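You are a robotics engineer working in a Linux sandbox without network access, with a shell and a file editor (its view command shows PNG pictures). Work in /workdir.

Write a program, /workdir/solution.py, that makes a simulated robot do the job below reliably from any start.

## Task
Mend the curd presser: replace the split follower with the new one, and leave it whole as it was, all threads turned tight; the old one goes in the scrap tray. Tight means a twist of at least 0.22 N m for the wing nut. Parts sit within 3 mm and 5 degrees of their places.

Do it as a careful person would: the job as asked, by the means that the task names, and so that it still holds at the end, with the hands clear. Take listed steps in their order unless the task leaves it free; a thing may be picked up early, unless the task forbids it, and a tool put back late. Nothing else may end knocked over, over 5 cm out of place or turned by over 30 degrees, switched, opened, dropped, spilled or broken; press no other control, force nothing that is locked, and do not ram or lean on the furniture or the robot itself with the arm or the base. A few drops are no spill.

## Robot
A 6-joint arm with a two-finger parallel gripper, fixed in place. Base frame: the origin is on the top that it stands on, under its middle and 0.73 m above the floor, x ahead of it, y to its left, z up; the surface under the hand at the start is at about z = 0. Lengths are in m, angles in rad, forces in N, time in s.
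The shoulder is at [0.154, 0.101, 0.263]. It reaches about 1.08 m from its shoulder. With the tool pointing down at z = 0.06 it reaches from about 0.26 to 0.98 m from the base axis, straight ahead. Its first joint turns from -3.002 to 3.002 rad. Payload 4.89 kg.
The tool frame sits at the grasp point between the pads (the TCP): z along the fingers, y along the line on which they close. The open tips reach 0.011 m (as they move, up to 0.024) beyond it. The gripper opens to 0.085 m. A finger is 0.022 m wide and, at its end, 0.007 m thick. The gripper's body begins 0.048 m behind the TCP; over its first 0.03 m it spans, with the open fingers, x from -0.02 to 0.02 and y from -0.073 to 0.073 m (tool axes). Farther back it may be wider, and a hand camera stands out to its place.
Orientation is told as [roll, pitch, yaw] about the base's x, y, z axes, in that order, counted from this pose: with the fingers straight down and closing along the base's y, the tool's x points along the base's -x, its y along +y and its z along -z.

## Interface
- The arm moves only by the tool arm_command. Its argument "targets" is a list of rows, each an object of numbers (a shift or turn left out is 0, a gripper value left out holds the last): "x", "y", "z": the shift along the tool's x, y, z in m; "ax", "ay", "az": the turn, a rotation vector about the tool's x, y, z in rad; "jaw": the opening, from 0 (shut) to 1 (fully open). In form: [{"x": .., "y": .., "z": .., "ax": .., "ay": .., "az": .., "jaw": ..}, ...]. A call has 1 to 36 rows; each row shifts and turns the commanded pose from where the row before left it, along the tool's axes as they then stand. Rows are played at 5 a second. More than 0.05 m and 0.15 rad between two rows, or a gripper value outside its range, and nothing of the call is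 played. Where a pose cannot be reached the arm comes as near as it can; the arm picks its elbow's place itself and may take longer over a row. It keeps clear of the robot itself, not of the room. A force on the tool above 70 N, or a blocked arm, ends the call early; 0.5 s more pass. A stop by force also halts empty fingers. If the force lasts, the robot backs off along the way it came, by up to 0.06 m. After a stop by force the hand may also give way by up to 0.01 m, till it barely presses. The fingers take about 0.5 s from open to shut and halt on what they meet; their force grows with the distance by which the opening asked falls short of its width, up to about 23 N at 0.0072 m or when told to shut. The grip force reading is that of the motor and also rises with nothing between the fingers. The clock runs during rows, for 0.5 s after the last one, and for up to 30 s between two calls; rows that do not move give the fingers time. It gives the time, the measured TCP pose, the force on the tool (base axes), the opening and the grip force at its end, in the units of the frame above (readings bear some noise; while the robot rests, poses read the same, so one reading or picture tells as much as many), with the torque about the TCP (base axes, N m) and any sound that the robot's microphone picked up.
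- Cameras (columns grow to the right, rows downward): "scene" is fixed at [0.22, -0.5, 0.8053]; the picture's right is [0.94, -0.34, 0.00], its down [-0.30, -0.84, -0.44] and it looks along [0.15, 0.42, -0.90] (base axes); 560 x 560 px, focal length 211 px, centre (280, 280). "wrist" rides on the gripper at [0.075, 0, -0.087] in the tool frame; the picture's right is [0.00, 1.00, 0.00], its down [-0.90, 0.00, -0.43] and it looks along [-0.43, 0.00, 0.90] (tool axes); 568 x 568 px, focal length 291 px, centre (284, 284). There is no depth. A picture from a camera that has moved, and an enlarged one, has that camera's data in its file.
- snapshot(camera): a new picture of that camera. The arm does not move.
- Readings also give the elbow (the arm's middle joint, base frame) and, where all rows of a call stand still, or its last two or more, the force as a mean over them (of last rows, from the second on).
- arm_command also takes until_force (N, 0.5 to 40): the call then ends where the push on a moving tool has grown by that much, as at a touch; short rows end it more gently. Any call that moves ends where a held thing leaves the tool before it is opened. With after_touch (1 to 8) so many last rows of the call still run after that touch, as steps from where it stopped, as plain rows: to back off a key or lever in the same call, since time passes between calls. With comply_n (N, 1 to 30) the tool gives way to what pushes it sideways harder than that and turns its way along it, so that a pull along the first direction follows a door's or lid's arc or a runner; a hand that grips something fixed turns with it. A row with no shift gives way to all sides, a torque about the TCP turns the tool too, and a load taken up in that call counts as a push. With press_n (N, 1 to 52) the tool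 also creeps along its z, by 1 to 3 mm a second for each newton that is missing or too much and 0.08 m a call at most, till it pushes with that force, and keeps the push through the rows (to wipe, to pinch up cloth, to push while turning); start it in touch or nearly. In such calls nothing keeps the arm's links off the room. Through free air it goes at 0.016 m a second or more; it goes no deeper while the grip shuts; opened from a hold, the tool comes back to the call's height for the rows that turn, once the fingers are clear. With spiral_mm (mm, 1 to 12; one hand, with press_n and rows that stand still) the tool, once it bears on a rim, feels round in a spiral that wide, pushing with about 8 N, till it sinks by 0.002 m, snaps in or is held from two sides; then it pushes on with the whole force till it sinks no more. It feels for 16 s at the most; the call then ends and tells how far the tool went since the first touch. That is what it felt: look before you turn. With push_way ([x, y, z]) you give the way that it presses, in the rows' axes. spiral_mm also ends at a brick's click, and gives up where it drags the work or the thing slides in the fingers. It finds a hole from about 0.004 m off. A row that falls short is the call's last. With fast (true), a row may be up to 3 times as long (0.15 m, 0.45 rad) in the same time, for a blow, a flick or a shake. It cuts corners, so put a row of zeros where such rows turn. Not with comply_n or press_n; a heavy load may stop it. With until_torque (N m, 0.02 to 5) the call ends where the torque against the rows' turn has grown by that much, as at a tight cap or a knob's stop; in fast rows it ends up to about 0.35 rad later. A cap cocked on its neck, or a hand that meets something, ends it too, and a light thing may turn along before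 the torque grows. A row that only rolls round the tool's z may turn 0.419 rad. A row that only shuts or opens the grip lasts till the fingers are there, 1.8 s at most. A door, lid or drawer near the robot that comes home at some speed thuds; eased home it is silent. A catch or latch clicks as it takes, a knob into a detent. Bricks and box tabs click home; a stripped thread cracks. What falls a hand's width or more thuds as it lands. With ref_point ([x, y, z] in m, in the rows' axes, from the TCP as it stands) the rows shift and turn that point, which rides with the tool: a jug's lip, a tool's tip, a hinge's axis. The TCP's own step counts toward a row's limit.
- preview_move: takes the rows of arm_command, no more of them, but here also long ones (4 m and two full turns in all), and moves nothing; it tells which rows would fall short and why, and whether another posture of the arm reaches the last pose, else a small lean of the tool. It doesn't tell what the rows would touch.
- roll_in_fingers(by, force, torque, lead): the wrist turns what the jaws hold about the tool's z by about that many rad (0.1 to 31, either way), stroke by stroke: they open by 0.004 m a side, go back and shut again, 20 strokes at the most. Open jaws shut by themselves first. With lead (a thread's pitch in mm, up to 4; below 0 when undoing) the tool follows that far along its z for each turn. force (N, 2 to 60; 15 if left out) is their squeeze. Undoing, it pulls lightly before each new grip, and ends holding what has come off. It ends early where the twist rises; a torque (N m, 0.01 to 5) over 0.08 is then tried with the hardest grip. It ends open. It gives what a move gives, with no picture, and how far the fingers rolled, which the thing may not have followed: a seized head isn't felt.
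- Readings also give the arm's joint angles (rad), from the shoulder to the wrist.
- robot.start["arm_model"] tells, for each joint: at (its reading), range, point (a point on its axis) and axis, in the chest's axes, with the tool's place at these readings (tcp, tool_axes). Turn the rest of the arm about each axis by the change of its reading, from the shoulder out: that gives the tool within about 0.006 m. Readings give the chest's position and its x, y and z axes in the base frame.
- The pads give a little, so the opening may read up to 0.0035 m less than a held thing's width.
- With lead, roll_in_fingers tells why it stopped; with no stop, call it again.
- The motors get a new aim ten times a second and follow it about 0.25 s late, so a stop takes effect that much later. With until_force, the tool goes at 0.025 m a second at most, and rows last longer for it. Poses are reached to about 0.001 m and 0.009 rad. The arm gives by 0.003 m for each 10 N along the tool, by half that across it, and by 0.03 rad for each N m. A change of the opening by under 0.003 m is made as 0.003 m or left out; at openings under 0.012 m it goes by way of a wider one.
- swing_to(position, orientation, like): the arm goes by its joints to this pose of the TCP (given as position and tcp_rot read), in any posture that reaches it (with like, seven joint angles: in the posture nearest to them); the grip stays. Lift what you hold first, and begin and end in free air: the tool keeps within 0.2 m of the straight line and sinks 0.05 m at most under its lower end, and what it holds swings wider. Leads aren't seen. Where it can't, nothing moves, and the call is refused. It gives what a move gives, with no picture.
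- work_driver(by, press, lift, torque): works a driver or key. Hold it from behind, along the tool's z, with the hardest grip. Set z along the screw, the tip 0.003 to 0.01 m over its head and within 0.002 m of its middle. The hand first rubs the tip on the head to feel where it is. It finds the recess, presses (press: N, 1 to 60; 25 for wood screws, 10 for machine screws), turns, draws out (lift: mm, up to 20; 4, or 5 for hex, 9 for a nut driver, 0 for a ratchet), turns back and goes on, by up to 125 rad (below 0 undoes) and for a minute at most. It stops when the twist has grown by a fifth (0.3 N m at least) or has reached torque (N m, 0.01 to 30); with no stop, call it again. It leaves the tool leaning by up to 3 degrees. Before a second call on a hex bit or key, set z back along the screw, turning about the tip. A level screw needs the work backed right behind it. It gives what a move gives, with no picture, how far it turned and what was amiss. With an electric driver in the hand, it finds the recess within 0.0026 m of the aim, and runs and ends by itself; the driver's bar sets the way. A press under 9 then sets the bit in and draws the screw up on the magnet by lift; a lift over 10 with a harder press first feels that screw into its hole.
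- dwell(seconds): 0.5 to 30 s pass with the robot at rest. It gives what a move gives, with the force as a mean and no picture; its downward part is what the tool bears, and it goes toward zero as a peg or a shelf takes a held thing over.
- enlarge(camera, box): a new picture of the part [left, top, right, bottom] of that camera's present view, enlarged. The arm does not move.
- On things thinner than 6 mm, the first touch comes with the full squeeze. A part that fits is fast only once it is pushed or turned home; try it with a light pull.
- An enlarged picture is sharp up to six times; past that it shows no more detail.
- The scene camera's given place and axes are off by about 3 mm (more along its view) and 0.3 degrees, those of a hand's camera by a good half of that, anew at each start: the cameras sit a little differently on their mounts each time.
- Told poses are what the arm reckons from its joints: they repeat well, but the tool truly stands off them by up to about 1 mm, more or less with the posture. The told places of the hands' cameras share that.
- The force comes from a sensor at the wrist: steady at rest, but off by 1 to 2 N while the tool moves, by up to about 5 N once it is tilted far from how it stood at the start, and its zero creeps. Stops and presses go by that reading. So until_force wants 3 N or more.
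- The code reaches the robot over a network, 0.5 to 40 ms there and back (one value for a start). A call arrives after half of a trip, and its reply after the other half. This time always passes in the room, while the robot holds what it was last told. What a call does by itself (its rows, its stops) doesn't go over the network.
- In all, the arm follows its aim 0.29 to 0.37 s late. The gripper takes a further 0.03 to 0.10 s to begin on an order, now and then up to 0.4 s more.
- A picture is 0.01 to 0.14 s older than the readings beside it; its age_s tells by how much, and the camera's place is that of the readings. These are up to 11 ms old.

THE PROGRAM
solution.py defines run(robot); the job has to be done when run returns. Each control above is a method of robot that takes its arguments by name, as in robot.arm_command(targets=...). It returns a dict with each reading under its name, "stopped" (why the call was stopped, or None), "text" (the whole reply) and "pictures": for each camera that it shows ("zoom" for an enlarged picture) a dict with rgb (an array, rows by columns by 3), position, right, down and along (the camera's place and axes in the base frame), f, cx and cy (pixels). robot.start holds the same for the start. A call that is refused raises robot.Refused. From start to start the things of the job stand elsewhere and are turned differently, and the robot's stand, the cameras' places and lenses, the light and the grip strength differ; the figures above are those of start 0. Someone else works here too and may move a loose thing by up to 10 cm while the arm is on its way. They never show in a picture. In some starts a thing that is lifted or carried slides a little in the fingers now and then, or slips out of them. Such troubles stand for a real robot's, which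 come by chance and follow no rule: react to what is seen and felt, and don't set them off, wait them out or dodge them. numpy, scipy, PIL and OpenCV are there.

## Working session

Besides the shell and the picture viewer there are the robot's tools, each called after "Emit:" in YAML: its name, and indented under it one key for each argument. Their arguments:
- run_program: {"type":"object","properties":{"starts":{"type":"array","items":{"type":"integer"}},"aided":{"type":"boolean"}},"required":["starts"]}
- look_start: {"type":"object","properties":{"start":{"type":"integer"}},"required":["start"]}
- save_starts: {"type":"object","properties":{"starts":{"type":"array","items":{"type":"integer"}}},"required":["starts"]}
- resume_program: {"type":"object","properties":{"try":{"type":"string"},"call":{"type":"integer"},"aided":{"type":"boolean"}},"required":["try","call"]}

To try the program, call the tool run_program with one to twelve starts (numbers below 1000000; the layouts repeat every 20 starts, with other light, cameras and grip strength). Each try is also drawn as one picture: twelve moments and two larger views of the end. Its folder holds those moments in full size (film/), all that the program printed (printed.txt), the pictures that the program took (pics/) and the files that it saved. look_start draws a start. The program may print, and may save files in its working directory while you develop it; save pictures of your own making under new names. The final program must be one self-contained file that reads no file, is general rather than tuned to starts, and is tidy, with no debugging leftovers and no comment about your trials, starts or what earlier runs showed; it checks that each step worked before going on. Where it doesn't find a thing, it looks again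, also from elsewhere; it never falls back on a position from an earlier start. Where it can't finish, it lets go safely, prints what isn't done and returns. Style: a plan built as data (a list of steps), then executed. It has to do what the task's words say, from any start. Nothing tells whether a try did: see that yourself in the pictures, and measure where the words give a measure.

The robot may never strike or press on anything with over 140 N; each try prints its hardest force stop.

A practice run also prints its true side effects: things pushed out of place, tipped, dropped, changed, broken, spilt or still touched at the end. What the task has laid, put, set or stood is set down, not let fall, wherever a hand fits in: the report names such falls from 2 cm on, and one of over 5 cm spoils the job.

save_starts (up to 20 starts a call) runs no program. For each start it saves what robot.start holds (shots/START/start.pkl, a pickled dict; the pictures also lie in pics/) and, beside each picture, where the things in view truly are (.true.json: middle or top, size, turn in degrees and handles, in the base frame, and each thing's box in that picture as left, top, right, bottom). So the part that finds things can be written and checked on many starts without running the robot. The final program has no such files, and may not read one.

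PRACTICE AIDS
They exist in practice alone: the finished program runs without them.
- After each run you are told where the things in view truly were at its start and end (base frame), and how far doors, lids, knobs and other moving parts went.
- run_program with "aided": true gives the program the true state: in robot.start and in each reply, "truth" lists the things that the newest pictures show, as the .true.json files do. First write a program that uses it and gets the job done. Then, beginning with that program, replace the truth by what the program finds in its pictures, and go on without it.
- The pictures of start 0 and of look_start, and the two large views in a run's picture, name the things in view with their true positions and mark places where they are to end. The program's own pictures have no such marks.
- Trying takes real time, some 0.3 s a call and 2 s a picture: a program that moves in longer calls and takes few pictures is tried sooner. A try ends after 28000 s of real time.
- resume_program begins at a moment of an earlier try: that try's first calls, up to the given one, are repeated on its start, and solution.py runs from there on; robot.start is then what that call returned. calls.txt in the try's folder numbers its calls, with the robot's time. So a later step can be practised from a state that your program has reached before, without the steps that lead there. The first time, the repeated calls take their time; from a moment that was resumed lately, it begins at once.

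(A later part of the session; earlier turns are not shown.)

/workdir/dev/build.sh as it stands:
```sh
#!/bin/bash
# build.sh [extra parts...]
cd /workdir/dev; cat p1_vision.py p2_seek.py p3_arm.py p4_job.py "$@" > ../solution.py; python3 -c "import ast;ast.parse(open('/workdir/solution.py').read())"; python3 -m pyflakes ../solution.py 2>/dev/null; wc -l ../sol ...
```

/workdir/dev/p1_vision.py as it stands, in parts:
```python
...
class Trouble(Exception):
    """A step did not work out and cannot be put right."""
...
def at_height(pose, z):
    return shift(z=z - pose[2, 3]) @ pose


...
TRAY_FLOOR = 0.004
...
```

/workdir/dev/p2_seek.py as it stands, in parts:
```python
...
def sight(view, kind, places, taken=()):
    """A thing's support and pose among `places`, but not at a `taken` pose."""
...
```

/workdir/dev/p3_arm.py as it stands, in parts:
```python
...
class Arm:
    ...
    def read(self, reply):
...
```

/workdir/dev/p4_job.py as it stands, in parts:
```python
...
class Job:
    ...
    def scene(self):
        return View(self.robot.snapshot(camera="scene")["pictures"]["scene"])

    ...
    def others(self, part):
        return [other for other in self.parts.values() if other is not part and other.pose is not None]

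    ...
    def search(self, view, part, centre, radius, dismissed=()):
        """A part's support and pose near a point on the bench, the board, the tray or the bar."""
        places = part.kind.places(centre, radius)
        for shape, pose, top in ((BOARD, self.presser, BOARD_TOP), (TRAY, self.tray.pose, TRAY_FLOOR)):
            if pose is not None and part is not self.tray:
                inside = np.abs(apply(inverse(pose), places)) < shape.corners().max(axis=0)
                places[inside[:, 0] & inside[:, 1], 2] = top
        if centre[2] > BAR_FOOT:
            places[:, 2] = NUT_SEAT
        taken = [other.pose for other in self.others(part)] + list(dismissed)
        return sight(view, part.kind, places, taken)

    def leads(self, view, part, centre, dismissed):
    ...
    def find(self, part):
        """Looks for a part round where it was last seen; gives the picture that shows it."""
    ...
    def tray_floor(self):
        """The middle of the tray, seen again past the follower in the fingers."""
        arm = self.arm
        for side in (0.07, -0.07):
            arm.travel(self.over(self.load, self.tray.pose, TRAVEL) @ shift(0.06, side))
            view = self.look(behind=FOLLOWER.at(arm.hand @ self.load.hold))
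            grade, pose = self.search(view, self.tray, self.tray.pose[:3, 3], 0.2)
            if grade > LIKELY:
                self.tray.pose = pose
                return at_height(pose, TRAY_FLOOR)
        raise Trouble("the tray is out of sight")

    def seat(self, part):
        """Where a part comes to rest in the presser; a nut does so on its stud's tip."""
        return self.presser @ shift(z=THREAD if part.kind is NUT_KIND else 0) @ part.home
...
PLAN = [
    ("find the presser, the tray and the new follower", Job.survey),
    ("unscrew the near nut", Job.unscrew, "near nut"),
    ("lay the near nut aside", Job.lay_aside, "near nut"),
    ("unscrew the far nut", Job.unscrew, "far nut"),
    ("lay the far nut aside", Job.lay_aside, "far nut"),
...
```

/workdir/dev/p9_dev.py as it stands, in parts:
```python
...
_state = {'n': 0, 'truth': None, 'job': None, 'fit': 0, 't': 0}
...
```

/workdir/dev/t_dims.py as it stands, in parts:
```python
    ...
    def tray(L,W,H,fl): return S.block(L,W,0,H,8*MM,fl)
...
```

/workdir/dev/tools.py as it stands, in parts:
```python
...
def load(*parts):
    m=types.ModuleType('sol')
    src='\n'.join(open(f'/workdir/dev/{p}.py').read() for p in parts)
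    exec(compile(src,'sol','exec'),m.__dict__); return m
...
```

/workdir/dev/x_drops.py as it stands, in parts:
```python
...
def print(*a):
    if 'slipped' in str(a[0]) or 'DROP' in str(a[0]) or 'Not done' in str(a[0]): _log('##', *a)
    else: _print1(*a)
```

```bash
cd /workdir/runs; awk '/DROP far nut at rel \[85/{f=1} f{print} /Done: put the far nut/{exit}' 018_start18/log.txt | grep -vE "look.pause|enlarge|snapshot" | cut -c1-210 | head -150
```

```text
## DROP far nut at rel [85.0, 0.0, 260.0] in lower.travel.move
473 t612.4 travel.move.pause n0 p 300.5 -604.3 260.0 r 2 3 -1576 j7 0.17 F[-0.3, -0.6, -0.3] Tz0.02 g72.8  
##   it slipped from the fingers
474 t613.4 grasp.approach.jaws n1 p 300.5 -604.3 260.0 r 2 3 -1567 j7 0.17 F[-0.7, -0.6, -0.3] Tz0.01 g50.8  
475 t614.4 approach.travel.move n2 p 301.2 -605.1 214.4 r -4 -4 -1567 j7 0.17 F[-1.1, -0.3, -0.3] Tz0.01 g50.8  
   LANDED [('wing nut', [-0.0, -171.0, 11.0], 'foot', 0, 'tilt', 0), ('wing nut', [154.0, -102.0, 8.0], 'foot', -6, 'tilt', 125)]
   FIT48 nut approach.view_at.best_fit s0.26 of20 (298.8 -604.6 163.2 y-91.9 p0.0 r0.0)  TRUE [198, -674] z-6 y35.0 t125
   FIT49 nut search.sight.best_fit s0.22 of24 (304.8 -591.6 165.0 y82.5 p19.0 r92.0)  TRUE [198, -674] z-6 y35.0 t125
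478 t619.4 lookouts.rise.move n2 p 301.0 -604.8 260.9 r -4 -5 -1567 j7 0.17 F[-0.6, 0.3, -1.3] Tz-0.02 g50.8  
479 t620.4 lookouts.travel.move n2 p 300.7 -604.9 259.8 r -3 -4 -1394 j7 -0.00 F[-0.6, 0.6, -0.9] Tz-0.02 g50.8  
   FIT50 nut search.sight.best_fit s0.41 of8 (279.1 -571.7 33.0 y-89.0 p19.0 r92.0)  TRUE [198, -674] z-6 y35.0 t125
   FIT51 nut search.sight.best_fit s0.87 of6 (193.8 -667.2 13.6 y34.9 p0.0 r125.0)  TRUE [198, -674] z-6 y35.0 t125
   FIT52 nut find.view_at.best_fit s0.99 of1 (193.7 -667.3 13.6 y35.0 p0.0 r125.0)  TRUE [198, -674] z-6 y35.0 t125
484 preview_move roomy_grip.can_descend.reaches every row is in reach
485 preview_move approach.can_descend.reaches every row is in reach
486 preview_move approach.travel.reaches every row is in reach
487 t626.1 approach.travel.move n4 p 197.3 -672.4 260.1 r 2 0 -1559 j7 -0.01 F[-0.7, -0.1, -0.1] Tz-0.03 g50.8  
488 t628.0 approach.travel.move n6 p 197.4 -673.3 51.5 r 0 0 -1557 j7 -0.01 F[-1.1, 0.2, -0.8] Tz0.02 g50.8  
   FIT53 nut approach.view_at.best_fit s0.94 of1 (194.0 -667.7 13.6 y35.0 p0.0 r125.0)  TRUE [198, -674] z-6 y35.0 t125
491 t630.9 rescue.rise.move n6 p 197.4 -672.2 260.9 r 0 -4 -1557 j7 -0.01 F[-0.5, -0.3, -0.5] Tz0.0 g50.8  
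492 preview_move rescue.can_descend.reaches every row is in reach
493 t636.1 grasp.rescue.move n22 p 216.4 -699.6 260.8 r 4 -522 2180 j7 2.70 F[-1.5, 0.1, -2.6] Tz-0.09 g50.8  
494 t637.7 rescue.settle.move n5 p 216.4 -700.6 65.1 r 2 -524 2183 j7 2.70 F[-1.2, 1.4, -2.0] Tz0.0 g50.8  
495 t638.5 rescue.settle.move n1 p 215.5 -699.9 65.0 r 2 -522 2184 j7 2.70 F[-1.7, 0.3, -2.0] Tz-0.08 g50.8  
496 t639.3 rescue.settle.move n1 p 215.8 -698.4 63.8 r 2 -522 2184 j7 2.70 F[-0.8, 0.2, -2.5] Tz-0.05 g50.8  
497 t643.1 grasp.rescue.feel n16{'until_force': 5} p 202.6 -680.6 25.1 r 2 -522 2184 j7 2.69 F[-1.1, 0.4, -2.5] Tz-0.04 g50.8  
498 t644.8 grasp.rescue.jaws n1 p 202.8 -680.7 25.5 r 0 -523 2184 j7 2.69 F[-0.9, 0.1, -1.6] Tz-0.08 g42.0  
499 t645.9 grasp.rescue.move n2 p 216.0 -698.4 64.5 r 2 -523 2184 j7 2.70 F[-1.0, 0.2, -2.2] Tz-0.09 g8.4 stopped in row 2: the held thing left the tool; the commanded pose is now the measured one 
500 t646.9 rescue.move.pause n0 p 216.0 -698.4 64.5 r 2 -523 2184 j7 2.70 F[-1.0, 0.0, -2.0] Tz-0.1 g0.0  
##   it slipped from the fingers
501 t648.5 carry.rise.move n5 p 216.1 -698.6 259.9 r 2 -520 2183 j7 2.70 F[-0.6, 0.0, -2.6] Tz-0.06 g0.0  
502 t649.6 grasp.approach.jaws n1 p 216.0 -698.6 259.9 r 2 -522 2183 j7 2.70 F[-0.7, -0.3, -2.4] Tz-0.07 g51.2  
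503 t655.0 lookouts.travel.move n24 p 216.0 -698.9 260.4 r 5 2 -1401 j7 -0.14 F[-0.4, 0.0, -0.7] Tz0.01 g51.2  
   FIT54 nut search.sight.best_fit s0.83 of2 (221.5 -708.4 13.6 y7.9 p0.0 r125.0)  TRUE [222, -718] z-6 y8.0 t125
   FIT55 nut find.view_at.best_fit s0.94 of1 (221.2 -708.7 13.6 y8.4 p0.0 r125.0)  TRUE [222, -718] z-6 y8.0 t125
508 preview_move roomy_grip.can_descend.reaches every row is in reach
509 preview_move approach.can_descend.reaches every row is in reach
510 t659.3 approach.travel.move n6 p 221.7 -714.9 51.2 r 3 4 -1143 j7 -0.39 F[-0.1, 0.0, -1.6] Tz0.01 g51.2  
   FIT56 nut approach.view_at.best_fit s0.94 of1 (221.3 -709.2 13.6 y8.4 p0.0 r125.0)  TRUE [222, -718] z-6 y8.0 t125
513 t662.3 rescue.rise.move n6 p 221.9 -714.4 260.5 r 2 2 -1145 j7 -0.39 F[-0.6, -0.4, -0.8] Tz-0.01 g51.2  
514 preview_move rescue.can_descend.reaches every row is in reach
515 t663.8 grasp.rescue.move n4 p 224.7 -733.1 260.3 r -3 262 -1428 j7 -0.09 F[-1.4, 0.4, -1.7] Tz-0.07 g51.2  
516 t665.4 rescue.settle.move n5 p 224.7 -734.0 68.0 r -2 262 -1428 j7 -0.09 F[-1.1, 0.5, -1.0] Tz-0.05 g51.2  
517 t669.1 grasp.rescue.feel n15{'until_force': 5} p 223.2 -722.1 25.2 r -2 260 -1428 j7 -0.09 F[-1.4, 0.0, -1.3] Tz-0.07 g51.2  
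518 t670.7 grasp.rescue.jaws n1 p 223.2 -722.2 25.3 r -2 260 -1428 j7 -0.09 F[-1.4, -0.2, -1.2] Tz-0.06 g42.0  
519 t672.3 grasp.rescue.move n2 p 225.2 -733.4 68.6 r -2 262 -1428 j7 -0.09 F[-1.2, -0.8, -1.4] Tz-0.09 g72.4  
## DROP far nut at rel [214.0, -75.0, 69.0] in grasp.rescue.move
520 t673.3 rescue.move.pause n0 p 225.2 -733.4 68.6 r -2 262 -1428 j7 -0.09 F[-1.2, -0.8, -1.8] Tz-0.1 g72.4  
##   it slipped from the fingers
521 t675.0 carry.rise.move n5 p 224.7 -733.6 260.0 r -2 260 -1428 j7 -0.09 F[-1.3, -0.1, -0.9] Tz-0.07 g72.4  
522 t676.0 grasp.approach.jaws n1 p 223.8 -734.7 260.0 r -2 260 -1428 j7 -0.09 F[-1.4, 0.0, -1.1] Tz-0.08 g51.6  
523 t677.2 lookouts.travel.move n3 p 224.3 -734.0 260.1 r 4 0 -1515 j7 -0.02 F[-0.4, -0.2, -0.2] Tz0.0 g51.2  
   LANDED [('wing nut', [-0.0, -171.0, 11.0], 'foot', 0, 'tilt', 0), ('wing nut', [208.0, -77.0, 8.0], 'foot', -6, 'tilt', 125)]
   FIT57 nut search.sight.best_fit s0.86 of3 (222.8 -719.6 13.6 y8.9 p0.0 r125.0)  TRUE [223, -728] z-6 y9.0 t125
   FIT58 nut find.view_at.best_fit s0.93 of1 (222.8 -719.8 13.6 y9.0 p0.0 r125.0)  TRUE [223, -728] z-6 y9.0 t125
528 preview_move roomy_grip.can_descend.reaches every row is in reach
529 preview_move approach.can_descend.reaches every row is in reach
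530 t681.6 approach.travel.move n6 p 222.9 -726.6 260.2 r 4 -3 -745 j7 -0.79 F[-0.4, -0.2, -0.5] Tz0.01 g51.6  
531 t683.6 approach.travel.move n6 p 223.3 -725.7 50.8 r 4 -2 -747 j7 -0.79 F[-1.5, 0.8, 0.5] Tz0.03 g51.2  
   FIT59 nut approach.view_at.best_fit s0.90 of1 (222.4 -719.7 13.6 y9.7 p0.0 r125.0)  TRUE [223, -728] z-6 y9.0 t125
534 t686.6 rescue.rise.move n6 p 222.8 -726.2 260.4 r 4 -3 -747 j7 -0.79 F[-1.0, 0.2, -0.4] Tz-0.02 g51.6  
535 preview_move rescue.can_descend.reaches every row is in reach
536 t688.7 grasp.rescue.move n7 p 225.9 -744.4 259.5 r 2 265 -1396 j7 -0.12 F[-1.3, 0.2, -0.9] Tz-0.06 g51.6  
537 t690.3 rescue.settle.move n5 p 226.3 -744.6 68.0 r 3 267 -1394 j7 -0.12 F[-1.0, 0.2, -1.0] Tz-0.05 g51.6  
538 t694.1 grasp.rescue.feel n16{'until_force': 5} p 224.1 -732.7 24.8 r 4 265 -1394 j7 -0.12 F[-0.4, 0.1, -0.9] Tz-0.04 g51.2  
539 t695.8 grasp.rescue.jaws n1 p 224.1 -732.8 25.2 r 1 265 -1400 j7 -0.12 F[-0.8, -0.3, -0.9] Tz-0.05 g42.0  
540 t696.8 grasp.rescue.move n2 p 225.9 -744.3 68.8 r 3 265 -1400 j7 -0.12 F[-1.8, -0.7, -1.6] Tz-0.09 g42.0  
541 t698.0 travel.rise.move n3 p 225.9 -744.5 140.1 r 4 267 -1400 j7 -0.12 F[-0.6, -0.3, -1.9] Tz-0.08 g72.4  
## DROP far nut at rel [225.0, -74.0, 140.0] in travel.rise.move
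542 t699.0 rise.move.pause n0 p 225.8 -744.4 140.3 r 4 267 -1400 j7 -0.12 F[-0.8, -0.1, -1.5] Tz-0.08 g72.4  
##   it slipped from the fingers
543 t700.2 carry.rise.move n3 p 225.7 -744.5 260.0 r 2 266 -1400 j7 -0.12 F[-0.6, -0.2, -1.8] Tz-0.05 g72.4  
544 t701.3 grasp.approach.jaws n1 p 225.6 -744.5 260.0 r 4 266 -1400 j7 -0.12 F[-0.5, 0.1, -1.4] Tz-0.06 g51.6  
545 t702.5 lookouts.travel.move n3 p 226.5 -744.1 260.2 r -2 -4 -1513 j7 -0.01 F[-0.5, -0.5, -1.3] Tz-0.01 g51.6  
   LANDED [('wing nut', [-0.0, -171.0, 11.0], 'foot', 0, 'tilt', 0), ('wing nut', [226.0, -74.0, 8.0], 'foot', -6, 'tilt', 125)]
   FIT60 nut search.sight.best_fit s0.91 of3 (225.0 -737.2 13.6 y13.3 p0.0 r125.0)  TRUE [226, -746] z-6 y13.0 t125
   FIT61 nut find.view_at.best_fit s0.97 of1 (224.8 -737.3 13.6 y13.4 p0.0 r125.0)  TRUE [226, -746] z-6 y13.0 t125
550 preview_move roomy_grip.can_descend.reaches every row is in reach
551 preview_move approach.can_descend.reaches every row is in reach
552 t706.9 approach.travel.move n6 p 226.5 -743.5 51.3 r 0 0 -1133 j7 -0.39 F[-0.3, 0.5, 0.0] Tz0.04 g51.6  
   FIT62 nut approach.view_at.best_fit s0.91 of1 (224.8 -737.5 13.6 y13.6 p0.0 r125.0)  TRUE [226, -746] z-6 y13.0 t125
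555 t709.8 rescue.rise.move n6 p 226.3 -742.7 260.1 r -2 -2 -1133 j7 -0.39 F[-0.3, 0.0, 0.0] Tz0.0 g51.6  
556 preview_move rescue.can_descend.reaches every row is in reach
557 t711.4 grasp.rescue.move n4 p 231.1 -761.4 259.5 r -2 260 -1335 j7 -0.17 F[-1.0, 0.5, -1.8] Tz-0.03 g51.6  
558 t713.0 rescue.settle.move n5 p 230.9 -762.0 68.5 r -2 262 -1333 j7 -0.17 F[-0.9, 0.3, -1.6] Tz-0.03 g51.6  
559 t716.8 grasp.rescue.feel n16{'until_force': 5} p 227.9 -751.0 24.6 r -2 260 -1333 j7 -0.17 F[-0.4, 0.3, -0.7] Tz-0.01 g51.6  
560 t718.4 grasp.rescue.jaws n1 p 228.0 -751.0 25.1 r -2 260 -1333 j7 -0.17 F[-0.3, -0.6, -0.5] Tz-0.02 g42.0  
561 t719.5 grasp.rescue.move n2 p 230.5 -762.1 68.4 r -2 260 -1333 j7 -0.17 F[-0.5, 0.1, -2.2] Tz-0.05 g42.0  
562 t721.7 travel.rise.move n8 p 230.8 -761.7 260.0 r -2 260 -1333 j7 -0.17 F[-0.7, -0.1, -2.4] Tz-0.06 g42.0  
563 preview_move free_places.travel.reaches every row is in reach
564 t724.7 free_places.travel.move n12 p 301.1 -519.1 419.5 r 0 -5 -524 j7 -0.85 F[-0.9, -0.1, -1.0] Tz-0.01 g42.0  
567 preview_move set_down.free_place.reaches would fall short: row 2, 3, 4, 5 (row 2: the arm would meet the robot's body; short by 0.034 m and 0.122 rad; no clear posture reaches the last pose f
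568 preview_move set_down.free_place.reaches would fall short: row 5 (row 5: the arm would meet the robot's body; short by 0.063 m and 0.0 rad; no clear posture reaches the last pose from here; i
569 preview_move set_down.free_place.reaches every row is in reach
570 preview_move set_down.travel.reaches every row is in reach
571 t729.4 set_down.travel.move n14 p 130.7 -699.5 260.3 r -2 -798 -1567 j7 -0.09 F[-0.1, -0.8, 0.8] Tz0.1 g42.0  
572 t731.9 set_down.travel.move n9 p 130.5 -700.6 46.5 r -3 -798 -1566 j7 -0.09 F[0.0, -1.6, 1.2] Tz0.08 g42.0  
573 t735.9 rescue.set_down.feel n25{'until_force': 4} p 130.5 -700.5 25.3 r -4 -796 -1566 j7 -0.09 F[0.2, -1.5, 0.9] Tz0.05 g42.0 stopped in row 18: the force on the tool changed by as much as was asked; the co
574 t736.9 set_down.feel.pause n0 p 130.5 -700.6 25.6 r -4 -796 -1566 j7 -0.09 F[-0.1, -1.6, 1.2] Tz0.07 g42.0  
575 t738.0 set_down.release.jaws n1 p 130.5 -700.6 25.5 r -4 -796 -1566 j7 -0.09 F[0.1, -1.6, 1.4] Tz0.05 g51.6  
576 t739.0 grasp.rescue.move n2 p 130.4 -667.9 57.1 r -2 -798 -1566 j7 -0.09 F[-0.4, -1.0, 0.9] Tz0.12 g51.6  
577 t740.8 rescue.rise.move n6 p 131.2 -667.2 260.3 r -2 -796 -1566 j7 -0.09 F[0.3, -0.8, 0.4] Tz0.04 g51.6  
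578 t741.6 grasp.approach.jaws n1 p 131.1 -667.4 260.2 r -4 -796 -1566 j7 -0.09 F[0.4, -0.9, 0.8] Tz0.04 g51.6  
579 preview_move lookouts.travel.reaches every row is in reach
580 t743.7 lookouts.travel.move n7 p 130.7 -704.1 260.2 r 0 -2 -1653 j7 -0.01 F[-0.6, 0.9, -0.3] Tz0.03 g51.6  
   FIT63 nut search.sight.best_fit s0.86 of2 (130.7 -714.5 13.6 y0.7 p0.0 r125.0)  TRUE [130, -723] z-6 y1.0 t125
   FIT64 nut find.view_at.best_fit s0.96 of1 (130.7 -714.7 13.6 y1.0 p0.0 r125.0)  TRUE [130, -723] z-6 y1.0 t125
585 preview_move roomy_grip.can_descend.reaches every row is in reach
586 preview_move approach.can_descend.reaches every row is in reach
587 t748.0 approach.travel.move n6 p 131.0 -720.6 51.1 r 2 -2 -1653 j7 -0.01 F[-0.5, 0.2, -0.4] Tz0.02 g51.6  
   FIT65 nut approach.view_at.best_fit s0.95 of1 (130.6 -714.1 13.6 y0.9 p0.0 r125.0)  TRUE [130, -723] z-6 y1.0 t125
590 t751.0 rescue.rise.move n6 p 131.4 -720.2 260.5 r 2 -4 -1653 j7 -0.01 F[0.6, -0.2, -0.8] Tz0.0 g51.6  
591 preview_move rescue.can_descend.reaches every row is in reach
592 t752.3 grasp.rescue.move n3 p 131.3 -738.3 260.5 r -3 259 -1552 j7 -0.09 F[-0.7, 0.0, -2.0] Tz-0.04 g51.6  
593 t753.9 rescue.settle.move n5 p 131.3 -738.8 68.6 r -3 260 -1552 j7 -0.09 F[-0.8, 1.0, -1.1] Tz-0.04 g51.6  
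594 t757.5 grasp.rescue.feel n15{'until_force': 5} p 130.7 -727.8 25.1 r -3 259 -1552 j7 -0.09 F[-1.3, -0.4, -1.4] Tz-0.04 g51.6  
595 t759.2 grasp.rescue.jaws n1 p 131.0 -727.6 25.3 r 0 262 -1551 j7 -0.10 F[-1.1, -0.2, -1.6] Tz-0.05 g42.0  
596 t760.2 grasp.rescue.move n2 p 131.9 -739.0 68.3 r 0 262 -1551 j7 -0.09 F[-1.7, 0.1, -2.0] Tz-0.09 g42.0  
597 t762.4 travel.rise.move n8 p 131.5 -739.2 259.8 r 1 262 -1551 j7 -0.09 F[-1.4, 0.6, -2.5] Tz-0.1 g42.0  
598 preview_move free_places.travel.reaches every row is in reach
599 t765.7 free_places.travel.move n13 p 300.7 -519.3 419.4 r 2 2 -519 j7 -0.85 F[-0.7, -1.1, 0.0] Tz-0.02 g42.0  
602 preview_move set_down.free_place.reaches would fall short: row 2, 3, 4, 5 (row 2: the arm would meet the robot's body; short by 0.034 m and 0.122 rad; no clear posture reaches the last pose f
603 preview_move set_down.free_place.reaches would fall short: row 5 (row 5: the arm would meet the robot's body; short by 0.063 m and 0.0 rad; no clear posture reaches the last pose from here; i
604 preview_move set_down.free_place.reaches every row is in reach
605 preview_move set_down.travel.reaches every row is in reach
606 t770.3 set_down.travel.move n14 p 130.5 -698.8 259.9 r 4 -790 -1573 j7 -0.09 F[0.1, -1.2, 0.3] Tz0.09 g42.0  
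607 t772.4 set_down.travel.move n7 p 130.5 -700.1 94.3 r -7 -794 -1564 j7 -0.09 F[0.8, -1.0, 0.8] Tz0.0 g72.4  heard: thud
## DROP far nut at rel [181.0, -170.0, 94.0] in set_down.travel.move
608 t773.4 travel.move.pause n0 p 130.5 -700.0 94.3 r -7 -794 -1564 j7 -0.09 F[0.6, -1.3, 1.1] Tz0.03 g72.4  
##   it slipped from the fingers
609 t775.0 carry.rise.move n5 p 130.0 -700.8 259.4 r -5 -792 -1564 j7 -0.09 F[0.4, -1.4, 0.9] Tz0.03 g72.4  
610 t776.0 grasp.approach.jaws n1 p 129.9 -700.9 260.1 r -7 -792 -1564 j7 -0.09 F[0.8, -1.3, 1.7] Tz0.0 g51.6  
611 t778.1 lookouts.travel.move n7 p 130.2 -700.7 260.0 r 3 -2 -1655 j7 -0.01 F[0.3, -1.0, -0.8] Tz-0.01 g51.6  
   LANDED [('wing nut', [-0.0, -171.0, 11.0], 'foot', 0, 'tilt', 0), ('wing nut', [100.0, -174.0, 9.0], 'foot', -7, 'tilt', 90)]
   FIT66 nut search.sight.best_fit s0.34 of8 (154.9 -730.6 0.0 y124.3 p0.0 r0.0)  TRUE [126, -619] z-7 y-133.0 t90
   FIT67 nut search.sight.best_fit s0.88 of11 (134.5 -626.6 9.0 y-132.8 p19.0 r92.0)  TRUE [126, -619] z-7 y-133.0 t90
   FIT68 nut find.view_at.best_fit s0.72 of1 (134.4 -626.5 9.0 y-133.6 p19.0 r92.0)  TRUE [126, -619] z-7 y-133.0 t90
   FIT69 nut search.sight.best_fit s0.97 of11 (134.2 -626.7 9.0 y-133.3 p-19.0 r92.0)  TRUE [126, -619] z-7 y-133.0 t90
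616 preview_move roomy_grip.can_descend.reaches every row is in reach
617 preview_move approach.can_descend.reaches every row is in reach
618 preview_move approach.travel.reaches every row is in reach
619 t784.5 approach.travel.move n6 p 128.5 -621.8 260.1 r 3 -2 -892 j7 -0.79 F[0.2, -0.5, -0.3] Tz0.01 g51.6  
620 t786.4 approach.travel.move n6 p 129.3 -622.4 47.6 r 5 0 -893 j7 -0.78 F[-0.5, -0.6, -0.5] Tz0.01 g51.6  
   FIT70 nut approach.view_at.best_fit s0.93 of1 (133.9 -626.8 9.0 y-133.6 p-19.0 r92.0)  TRUE [126, -619] z-7 y-133.0 t90
623 t789.3 rescue.rise.move n6 p 128.4 -622.4 260.0 r 3 -2 -893 j7 -0.79 F[-0.5, 0.4, -0.7] Tz-0.04 g51.6  
624 preview_move rescue.can_descend.reaches would fall short: row 1, 2, 3 (row 1: the arm would meet the robot's body; short by 0.006 m and 0.105 rad; another posture of the arm reaches the last
625 preview_move rescue.can_descend.reaches would fall short: row 2, 3 (row 2: the arm would meet the robot's body; short by 0.137 m and 0.0 rad; another posture of the arm reaches the last pose
626 preview_move rescue.can_descend.reaches would fall short: row 3, 4, 5, 6 (row 3: the arm would meet the robot's body; short by 0.004 m and 0.244 rad; another posture of the arm reaches the l
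627 preview_move rescue.can_descend.reaches would fall short: row 1, 2, 3 (row 1: the arm would meet the robot's body; short by 0.006 m and 0.105 rad; another posture of the arm reaches the last
628 preview_move rescue.can_descend.reaches would fall short: row 1, 2, 3 (row 1: the arm would meet the robot's body; short by 0.007 m and 0.105 rad; another posture of the arm reaches the last
```

```bash
cd /workdir; ls shots | head -30; python3 - <<'E'
import cv2,numpy as np,glob
ims=[]
for s in (0,2,4,6,9,13):
    f=glob.glob(f'/workdir/shots/{s}/pics/*scene.png')[0]
    ims.append(cv2.imread(f))
W=np.vstack([np.hstack(ims[:3]),np.hstack(ims[3:])])
cv2.imwrite('/tmp/m.png',W)
E
python3 - <<'E'
import json,glob,collections
C=collections.Counter()
for f in glob.glob('/workdir/shots/*/pics/*scene.true.json'):
    d=json.load(open(f))
    L=d if isinstance(d,list) else d.get('things',d)
    for t in L: C[t['name']]+=1
print(C)
print(json.dumps(L)[:1500])
E
```

```text
0
1
10
11
12
13
14
15
16
17
18
19
2
3
4
5
6
7
8
9
Counter({'wing nut': 37, 'curd mould': 20, 'new follower': 20, 'cross bar': 20, 'split follower': 20, 'scrap': 20, 'scrap tray': 8})
[{"name": "curd mould", "centre": [0.25, -0.47, 0.062], "size": [0.11, 0.11, 0.075], "yaw": -90.0, "tilt": 0, "foot_top_z": [0.024, 0.099], "box": [232, 335, 268, 373]}, {"name": "new follower", "centre": [0.121, -0.676, 0.033], "size": [0.1, 0.1, 0.066], "yaw": 158.0, "tilt": 0, "foot_top_z": [0.0, 0.066], "box": [169, 369, 200, 403]}, {"name": "cross bar", "centre": [0.25, -0.47, 0.147], "size": [0.216, 0.036, 0.018], "yaw": -90.0, "tilt": 0, "foot_top_z": [0.138, 0.156], "box": [217, 317, 273, 386]}, {"name": "wing nut", "centre": [0.25, -0.385, 0.166], "size": [0.042, 0.018, 0.021], "yaw": -90.0, "tilt": 0, "foot_top_z": [0.156,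 0.177], "box": [259, 319, 268, 330]}, {"name": "wing nut", "centre": [0.25, -0.555, 0.166], "size": [0.042, 0.018, 0.021], "yaw": -90.0, "tilt": 0, "foot_top_z": [0.156, 0.177], "box": [220, 367, 232, 382]}, {"name": "split follower", "centre": [0.25, -0.47, 0.105], "size": [0.1, 0.1, 0.066], "yaw": -90.0, "tilt": 0, "foot_top_z": [0.072, 0.138], "box": [234, 338, 265, 370]}, {"name": "scrap", "top": [0.355, -0.2, 0.004], "size": [0.164, 0.144], "yaw": -90.0}, {"name": "scrap tray", "centre": [0.355, -0.2, 0.015], "size": [0.17, 0.15, 0.03], "yaw": -90.0, "tilt": 0, "foot_top_z": [0.0, 0.03], "box": [290, 287, 344, 341]}]
```

View /tmp/m.png

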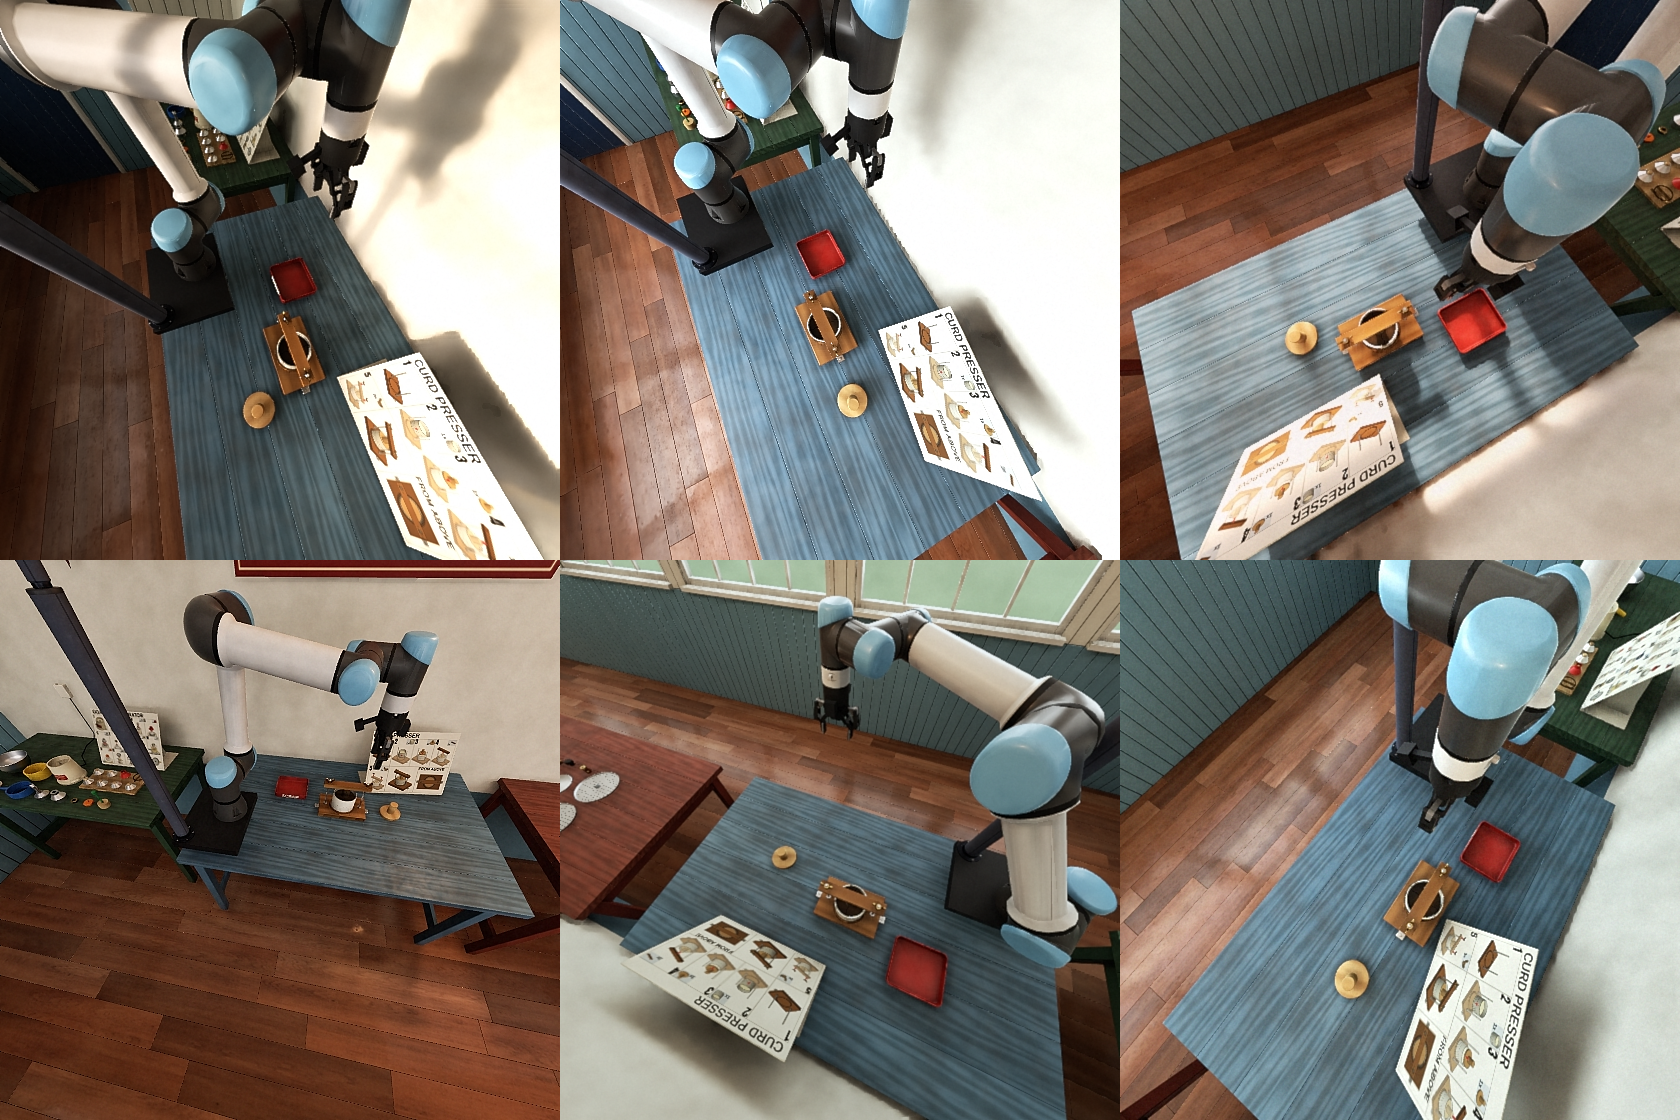

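```bash
cd /workdir/dev; mkdir -p bak; cp p*.py bak/; python3 - <<'E'
import re
p=open('p4_job.py').read()
def rep(a,b):
    global p
    assert p.count(a)==1,(p.count(a),a)
    p=p.replace(a,b)
rep('''        taken = [other.pose for other in self.others(part)] + list(dismissed)
        return sight(view, part.kind, places, taken)
''','''        taken = [other.pose for other in self.others(part) if other.kind.colour is part.kind.colour]
        return sight(view, part.kind, places, taken + list(dismissed))
''')
rep('''                self.tray.pose = pose
                return at_height(pose, TRAY_FLOOR)
        raise Trouble("the tray is out of sight")
''','''                self.tray.pose = pose
                break
        else:
            self.find(self.tray)
        return at_height(self.tray.pose, TRAY_FLOOR)
''')
open('p4_job.py','w').write(p)
E
grep -n "def travel" -A14 p3_arm.py; sed -n 1,40p /workdir/runs/018_start12/calls.txt | cut -c1-150 | head -5; grep -n "DROP" -B3 -A12 ../runs/018_start12/log.txt | cut -c1-200
```

```text
123:    def travel(self, goal):
124-        """Goes to a pose, over the top of things unless it is close by."""
125-        if apart(self.aim, goal) > 0.025 or abs(self.twist(goal) - self.twist(self.aim)) > 0.5:
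126-            self.rise(TRAVEL)
127-            over = at_height(goal, max(TRAVEL, goal[2, 3]))
128-            if apart(self.aim, goal) < 0.025 or self.reaches(over):
129-                self.move(over)
130-            else:
131-                self.swing(at_height(goal, max(LOOKOUT, goal[2, 3])))
132-        if not np.allclose(self.aim, goal, atol=1e-5):
133-            self.move(goal)
134-
135-    def swing(self, goal):
136-        self.rise(LOOKOUT)
137-        angles = Rotation.from_matrix(goal[:3, :3]).as_euler("xyz")
1 0.9 s arm_command
2 1.3 s preview_move
3 4.3 s arm_command
4 5.3 s dwell
5 5.3 s snapshot
265-242 t352.4 travel.rise.move n3 p 299.6 -519.9 259.6 r 4 -2 -1572 j7 0.20 F[0.0, 0.3, -0.5] Tz0.0 g35.9  
266-243 preview_move lower.travel.reaches every row is in reach
267-244 t354.5 lower.travel.move n7 p 213.4 -664.8 259.1 r 5 3 -1573 j7 0.03 F[0.4, -0.4, -1.1] Tz0.0 g73.3  
268:## DROP cross bar at rel [145.0, -86.0, 259.0] in lower.travel.move
269-245 t355.5 travel.move.pause n0 p 213.7 -664.5 259.3 r 3 2 -1573 j7 0.03 F[0.0, -0.1, -1.0] Tz0.0 g73.3  
270-##   it slipped from the fingers
271-246 t356.5 grasp.approach.jaws n1 p 213.7 -664.6 259.3 r 3 2 -1573 j7 0.03 F[0.2, -0.1, -1.2] Tz0.0 g64.0  
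272-247 t357.4 lookouts.travel.move n1 p 213.9 -664.4 260.4 r -6 2 -1546 j7 0.01 F[0.2, -0.6, -0.7] Tz0.01 g64.0  
273-248 t358.4 lookouts.look.pause n0 p 213.9 -664.4 260.3 r -6 2 -1546 j7 0.01 F[0.2, -0.8, -0.9] Tz0.0 g64.0  
274-249 snapshot lookouts.look.picture 
275-   LANDED [('cross bar', [105.0, -166.0, 18.0], 'foot', 0, 'tilt', 90)]
276-   FIT18 bar search.sight.best_fit s0.24 of2 (199.6 -638.1 0.0 y60.7 p0.0 r0.0)  TRUE [134, -625] z0 y-102.0 t90
277-   FIT19 bar search.sight.best_fit s0.37 of4 (144.7 -553.9 0.0 y82.1 p0.0 r0.0)  TRUE [134, -625] z0 y-102.0 t90
278-   FIT20 bar search.sight.best_fit s0.37 of4 (142.6 -567.0 0.0 y82.3 p0.0 r0.0)  TRUE [134, -625] z0 y-102.0 t90
279-250 t362.1 lookouts.travel.move n12 p 213.9 -664.6 359.7 r -3 2 28 j7 -1.57 F[0.0, -0.2, -0.3] Tz0.0 g64.0  
280-251 t363.1 lookouts.look.pause n0 p 213.9 -664.7 359.5 r -4 2 26 j7 -1.57 F[0.0, -0.3, -0.3] Tz0.0 g64.0  
```

```bash
cd /workdir/dev; cat >> p9_dev.py <<'E'
def _snap(job):
    return dict(n=_state['n'], presser=job.presser, front=job.front, mount=job.arm.mount, aim=job.arm.aim, base=job.arm.base, offset=job.arm.offset, tray=job.tray.pose,
                wrist={k: v for k, v in job.robot.start['pictures']['wrist'].items()},
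                parts={k: (p.pose, p.home) for k, p in job.parts.items()})
def _wrap_step(step, k):
    def _f(job, *a):
        step(job, *a)
        _pickle.dump(_snap(job), open(f'state_{k:02d}.pkl', 'wb'))
    return _f
PLAN[:] = [(w, _wrap_step(s, k), *r) for k, (w, s, *r) in enumerate(PLAN)]
E
./build.sh p9_dev.py
```

```text
1581 ../solution.py
```

Emit:
run_program:
  starts: [20,22,26,29,33,35,38,51]
  aided: true

```text
start 20: the program ran to its end; ended at 983 s after 723 calls; force stops 0; side effects: none; picture: runs/019_start20/film.png
truly, at the start (base frame, m): curd mould middle [0.3, -0.42, 0.062], turned -90.0 degrees; new follower middle [0.135, -0.546, 0.033], turned -158.0 degrees; cross bar middle [0.3, -0.42, 0.147], turned -90.0 degrees; wing nut middle [0.3, -0.335, 0.166], turned -90.0 degrees; wing nut middle [0.3, -0.505, 0.166], turned -90.0 degrees; split follower middle [0.3, -0.42, 0.105], turned -90.0 degrees; scrap top [0.405, -0.15, 0.004], turned -90.0 degrees; scrap tray middle [0.405, -0.15, 0.015], turned -90.0 degrees
truly, at the end (base frame, m): curd mould middle [0.3, -0.42, 0.061], turned -90.0 degrees; new follower middle [0.299, -0.421, 0.105], turned -129.0 degrees; cross bar middle [0.3, -0.42, 0.147], turned -90.0 degrees; wing nut middle [0.3, -0.335, 0.166], turned -84.0 degrees; wing nut middle [0.3, -0.505, 0.167], turned 50.0 degrees; split follower middle [0.407, -0.151, 0.037], turned -90.0 degrees; scrap top [0.405, -0.15, 0.004], turned -90.0 degrees; leaflet middle [0.507, -0.759, 0.133], turned -91.0 degrees
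[905s]   it took 0.33 N m
[964s]   it took 0.37 N m
end at 983.1 calls 723

start 22: the program ran to its end; ended at 937 s after 707 calls; force stops 0; side effects: none; picture: runs/019_start22/film.png
truly, at the start (base frame, m): curd mould middle [0.2, -0.57, 0.062], turned -90.0 degrees; new follower middle [0.178, -0.83, 0.033], turned 125.0 degrees; cross bar middle [0.2, -0.57, 0.147], turned -90.0 degrees; wing nut middle [0.2, -0.485, 0.166], turned -90.0 degrees; wing nut middle [0.2, -0.655, 0.166], turned -90.0 degrees; split follower middle [0.2, -0.57, 0.105], turned -90.0 degrees; scrap top [0.305, -0.3, 0.004], turned -90.0 degrees
truly, at the end (base frame, m): curd mould middle [0.2, -0.57, 0.061], turned -90.0 degrees; new follower middle [0.2, -0.57, 0.105], turned 126.0 degrees; cross bar middle [0.199, -0.57, 0.147], turned -90.0 degrees; wing nut middle [0.2, -0.485, 0.166], turned -44.0 degrees; wing nut middle [0.2, -0.655, 0.167], turned -167.0 degrees; split follower middle [0.306, -0.301, 0.037], turned -90.0 degrees; scrap top [0.305, -0.3, 0.004], turned -90.0 degrees; leaflet middle [0.432, -0.891, 0.133], turned -99.0 degrees
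[173s]   it slipped from the fingers
[838s]   it took 0.37 N m
[918s]   it took 0.37 N m
end at 936.7 calls 707

start 26: the program ran to its end; ended at 922 s after 711 calls; force stops 0; side effects: none; picture: runs/019_start26/film.png
truly, at the start (base frame, m): curd mould middle [0.57, 0.2, 0.062], turned 0.0 degrees; new follower middle [0.811, 0.202, 0.033], turned -72.0 degrees; cross bar middle [0.57, 0.2, 0.147], turned 0.0 degrees; wing nut middle [0.485, 0.2, 0.166], turned 0.0 degrees; wing nut middle [0.655, 0.2, 0.166], turned 0.0 degrees; split follower middle [0.57, 0.2, 0.105], turned 0.0 degrees; scrap top [0.3, 0.305, 0.004], turned 0.0 degrees
truly, at the end (base frame, m): curd mould middle [0.57, 0.2, 0.061], turned 0.0 degrees; new follower middle [0.571, 0.2, 0.105], turned -122.0 degrees; cross bar middle [0.571, 0.2, 0.147], turned 0.0 degrees; wing nut middle [0.485, 0.2, 0.166], turned 44.0 degrees; wing nut middle [0.655, 0.2, 0.167], turned -81.0 degrees; split follower middle [0.3, 0.306, 0.037], turned 0.0 degrees; scrap top [0.3, 0.305, 0.004], turned 0.0 degrees; leaflet middle [0.888, 0.466, 0.133], turned 7.0 degrees
[827s]   it took 0.44 N m
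[904s]   it took 0.35 N m
end at 921.7 calls 711

start 29: the program ran to its end; ended at 912 s after 699 calls; force stops 0; side effects: none; picture: runs/019_start29/film.png
truly, at the start (base frame, m): curd mould middle [0.25, -0.52, 0.062], turned -90.0 degrees; new follower middle [0.167, -0.843, 0.033], turned 116.0 degrees; cross bar middle [0.25, -0.52, 0.147], turned -90.0 degrees; wing nut middle [0.25, -0.435, 0.166], turned -90.0 degrees; wing nut middle [0.25, -0.605, 0.166], turned -90.0 degrees; split follower middle [0.25, -0.52, 0.105], turned -90.0 degrees; scrap top [0.355, -0.25, 0.004], turned -90.0 degrees; leaflet middle [0.554, -0.738, 0.133], turned -90.0 degrees
truly, at the end (base frame, m): curd mould middle [0.25, -0.52, 0.061], turned -90.0 degrees; new follower middle [0.25, -0.52, 0.105], turned 117.0 degrees; cross bar middle [0.25, -0.52, 0.147], turned -91.0 degrees; wing nut middle [0.25, -0.435, 0.166], turned -46.0 degrees; wing nut middle [0.25, -0.605, 0.167], turned -174.0 degrees; split follower middle [0.357, -0.249, 0.037], turned -90.0 degrees; scrap top [0.355, -0.25, 0.004], turned -90.0 degrees; leaflet middle [0.554, -0.738, 0.133], turned -90.0 degrees
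[814s]   it took 0.38 N m
[894s]   it took 0.35 N m
end at 912.4 calls 699

start 33: the program ran to its end; ended at 885 s after 709 calls; force stops 0; side effects: none; picture: runs/019_start33/film.png
truly, at the start (base frame, m): curd mould middle [0.25, -0.57, 0.062], turned -90.0 degrees; new follower middle [0.195, -0.875, 0.033], turned -162.0 degrees; cross bar middle [0.25, -0.57, 0.147], turned -90.0 degrees; wing nut middle [0.25, -0.485, 0.166], turned -90.0 degrees; wing nut middle [0.25, -0.655, 0.166], turned -90.0 degrees; split follower middle [0.25, -0.57, 0.105], turned -90.0 degrees; scrap top [0.355, -0.3, 0.004], turned -90.0 degrees; scrap tray middle [0.355, -0.3, 0.015], turned -90.0 degrees
truly, at the end (base frame, m): curd mould middle [0.25, -0.57, 0.061], turned -90.0 degrees; new follower middle [0.25, -0.571, 0.105], turned -162.0 degrees; cross bar middle [0.249, -0.57, 0.147], turned -90.0 degrees; wing nut middle [0.25, -0.485, 0.166], turned -60.0 degrees; wing nut middle [0.25, -0.655, 0.167], turned -159.0 degrees; split follower middle [0.356, -0.3, 0.037], turned -90.0 degrees; scrap top [0.355, -0.3, 0.004], turned -90.0 degrees; leaflet middle [0.48, -0.761, 0.133], turned -79.0 degrees
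[346s]   it slipped from the fingers
[507s]   it slipped from the fingers
[800s]   it took 0.33 N m
[867s]   it took 0.35 N m
end at 885.2 calls 709

start 35: the program ran to its end; ended at 909 s after 715 calls; force stops 0; side effects: none; picture: runs/019_start35/film.png
truly, at the start (base frame, m): curd mould middle [0.2, -0.57, 0.062], turned -90.0 degrees; new follower middle [0.117, -0.785, 0.033], turned 59.0 degrees; cross bar middle [0.2, -0.57, 0.147], turned -90.0 degrees; wing nut middle [0.2, -0.485, 0.166], turned -90.0 degrees; wing nut middle [0.2, -0.655, 0.166], turned -90.0 degrees; split follower middle [0.2, -0.57, 0.105], turned -90.0 degrees; scrap top [0.305, -0.3, 0.004], turned -90.0 degrees; scrap tray middle [0.305, -0.3, 0.015], turned -90.0 degrees
truly, at the end (base frame, m): curd mould middle [0.2, -0.57, 0.061], turned -90.0 degrees; new follower middle [0.201, -0.57, 0.105], turned 19.0 degrees; cross bar middle [0.2, -0.57, 0.147], turned -91.0 degrees; wing nut middle [0.2, -0.485, 0.166], turned -30.0 degrees; wing nut middle [0.2, -0.655, 0.167], turned 177.0 degrees; split follower middle [0.306, -0.299, 0.037], turned -90.0 degrees; scrap top [0.305, -0.3, 0.004], turned -90.0 degrees; leaflet middle [0.486, -0.807, 0.133], turned -94.0 degrees
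[776s]   it took 0.32 N m
[892s]   it took 0.34 N m
end at 909.1 calls 715

start 38: the program ran to its end; ended at 993 s after 748 calls; force stops 0; side effects: none; picture: runs/019_start38/film.png
truly, at the start (base frame, m): curd mould middle [0.3, -0.52, 0.062], turned -90.0 degrees; new follower middle [0.161, -0.732, 0.033], turned 147.0 degrees; cross bar middle [0.3, -0.52, 0.147], turned -90.0 degrees; wing nut middle [0.3, -0.435, 0.166], turned -90.0 degrees; wing nut middle [0.3, -0.605, 0.166], turned -90.0 degrees; split follower middle [0.3, -0.52, 0.105], turned -90.0 degrees; scrap top [0.405, -0.25, 0.004], turned -90.0 degrees; scrap tray middle [0.405, -0.25, 0.015], turned -90.0 degrees
truly, at the end (base frame, m): curd mould middle [0.3, -0.52, 0.061], turned -90.0 degrees; new follower middle [0.3, -0.521, 0.105], turned 149.0 degrees; cross bar middle [0.3, -0.52, 0.147], turned -91.0 degrees; wing nut middle [0.3, -0.435, 0.166], turned 87.0 degrees; wing nut middle [0.3, -0.605, 0.167], turned 58.0 degrees; split follower middle [0.407, -0.25, 0.037], turned -88.0 degrees; scrap top [0.405, -0.25, 0.004], turned -90.0 degrees; leaflet middle [0.501, -0.89, 0.133], turned -91.0 degrees
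[421s]   it slipped from the fingers
[885s]   it took 0.34 N m
[976s]   it took 0.32 N m
end at 993.2 calls 748

start 51: the program ran to its end; ended at 868 s after 673 calls; force stops 0; side effects: none; picture: runs/019_start51/film.png
truly, at the start (base frame, m): curd mould middle [0.25, -0.42, 0.062], turned -90.0 degrees; new follower middle [0.248, -0.658, 0.033], turned -62.0 degrees; cross bar middle [0.25, -0.42, 0.147], turned -90.0 degrees; wing nut middle [0.25, -0.335, 0.166], turned -90.0 degrees; wing nut middle [0.25, -0.505, 0.166], turned -90.0 degrees; split follower middle [0.25, -0.42, 0.105], turned -90.0 degrees; scrap top [0.355, -0.15, 0.004], turned -90.0 degrees; scrap tray middle [0.355, -0.15, 0.015], turned -90.0 degrees
truly, at the end (base frame, m): curd mould middle [0.25, -0.42, 0.061], turned -90.0 degrees; new follower middle [0.25, -0.421, 0.105], turned -112.0 degrees; cross bar middle [0.249, -0.421, 0.147], turned -91.0 degrees; wing nut middle [0.25, -0.335, 0.166], turned -7.0 degrees; wing nut middle [0.25, -0.505, 0.167], turned 148.0 degrees; split follower middle [0.355, -0.15, 0.037], turned -90.0 degrees; leaflet middle [0.539, -0.684, 0.133], turned -86.0 degrees
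[800s]   it took 0.32 N m
[851s]   it took 0.34 N m
end at 868.2 calls 673
```

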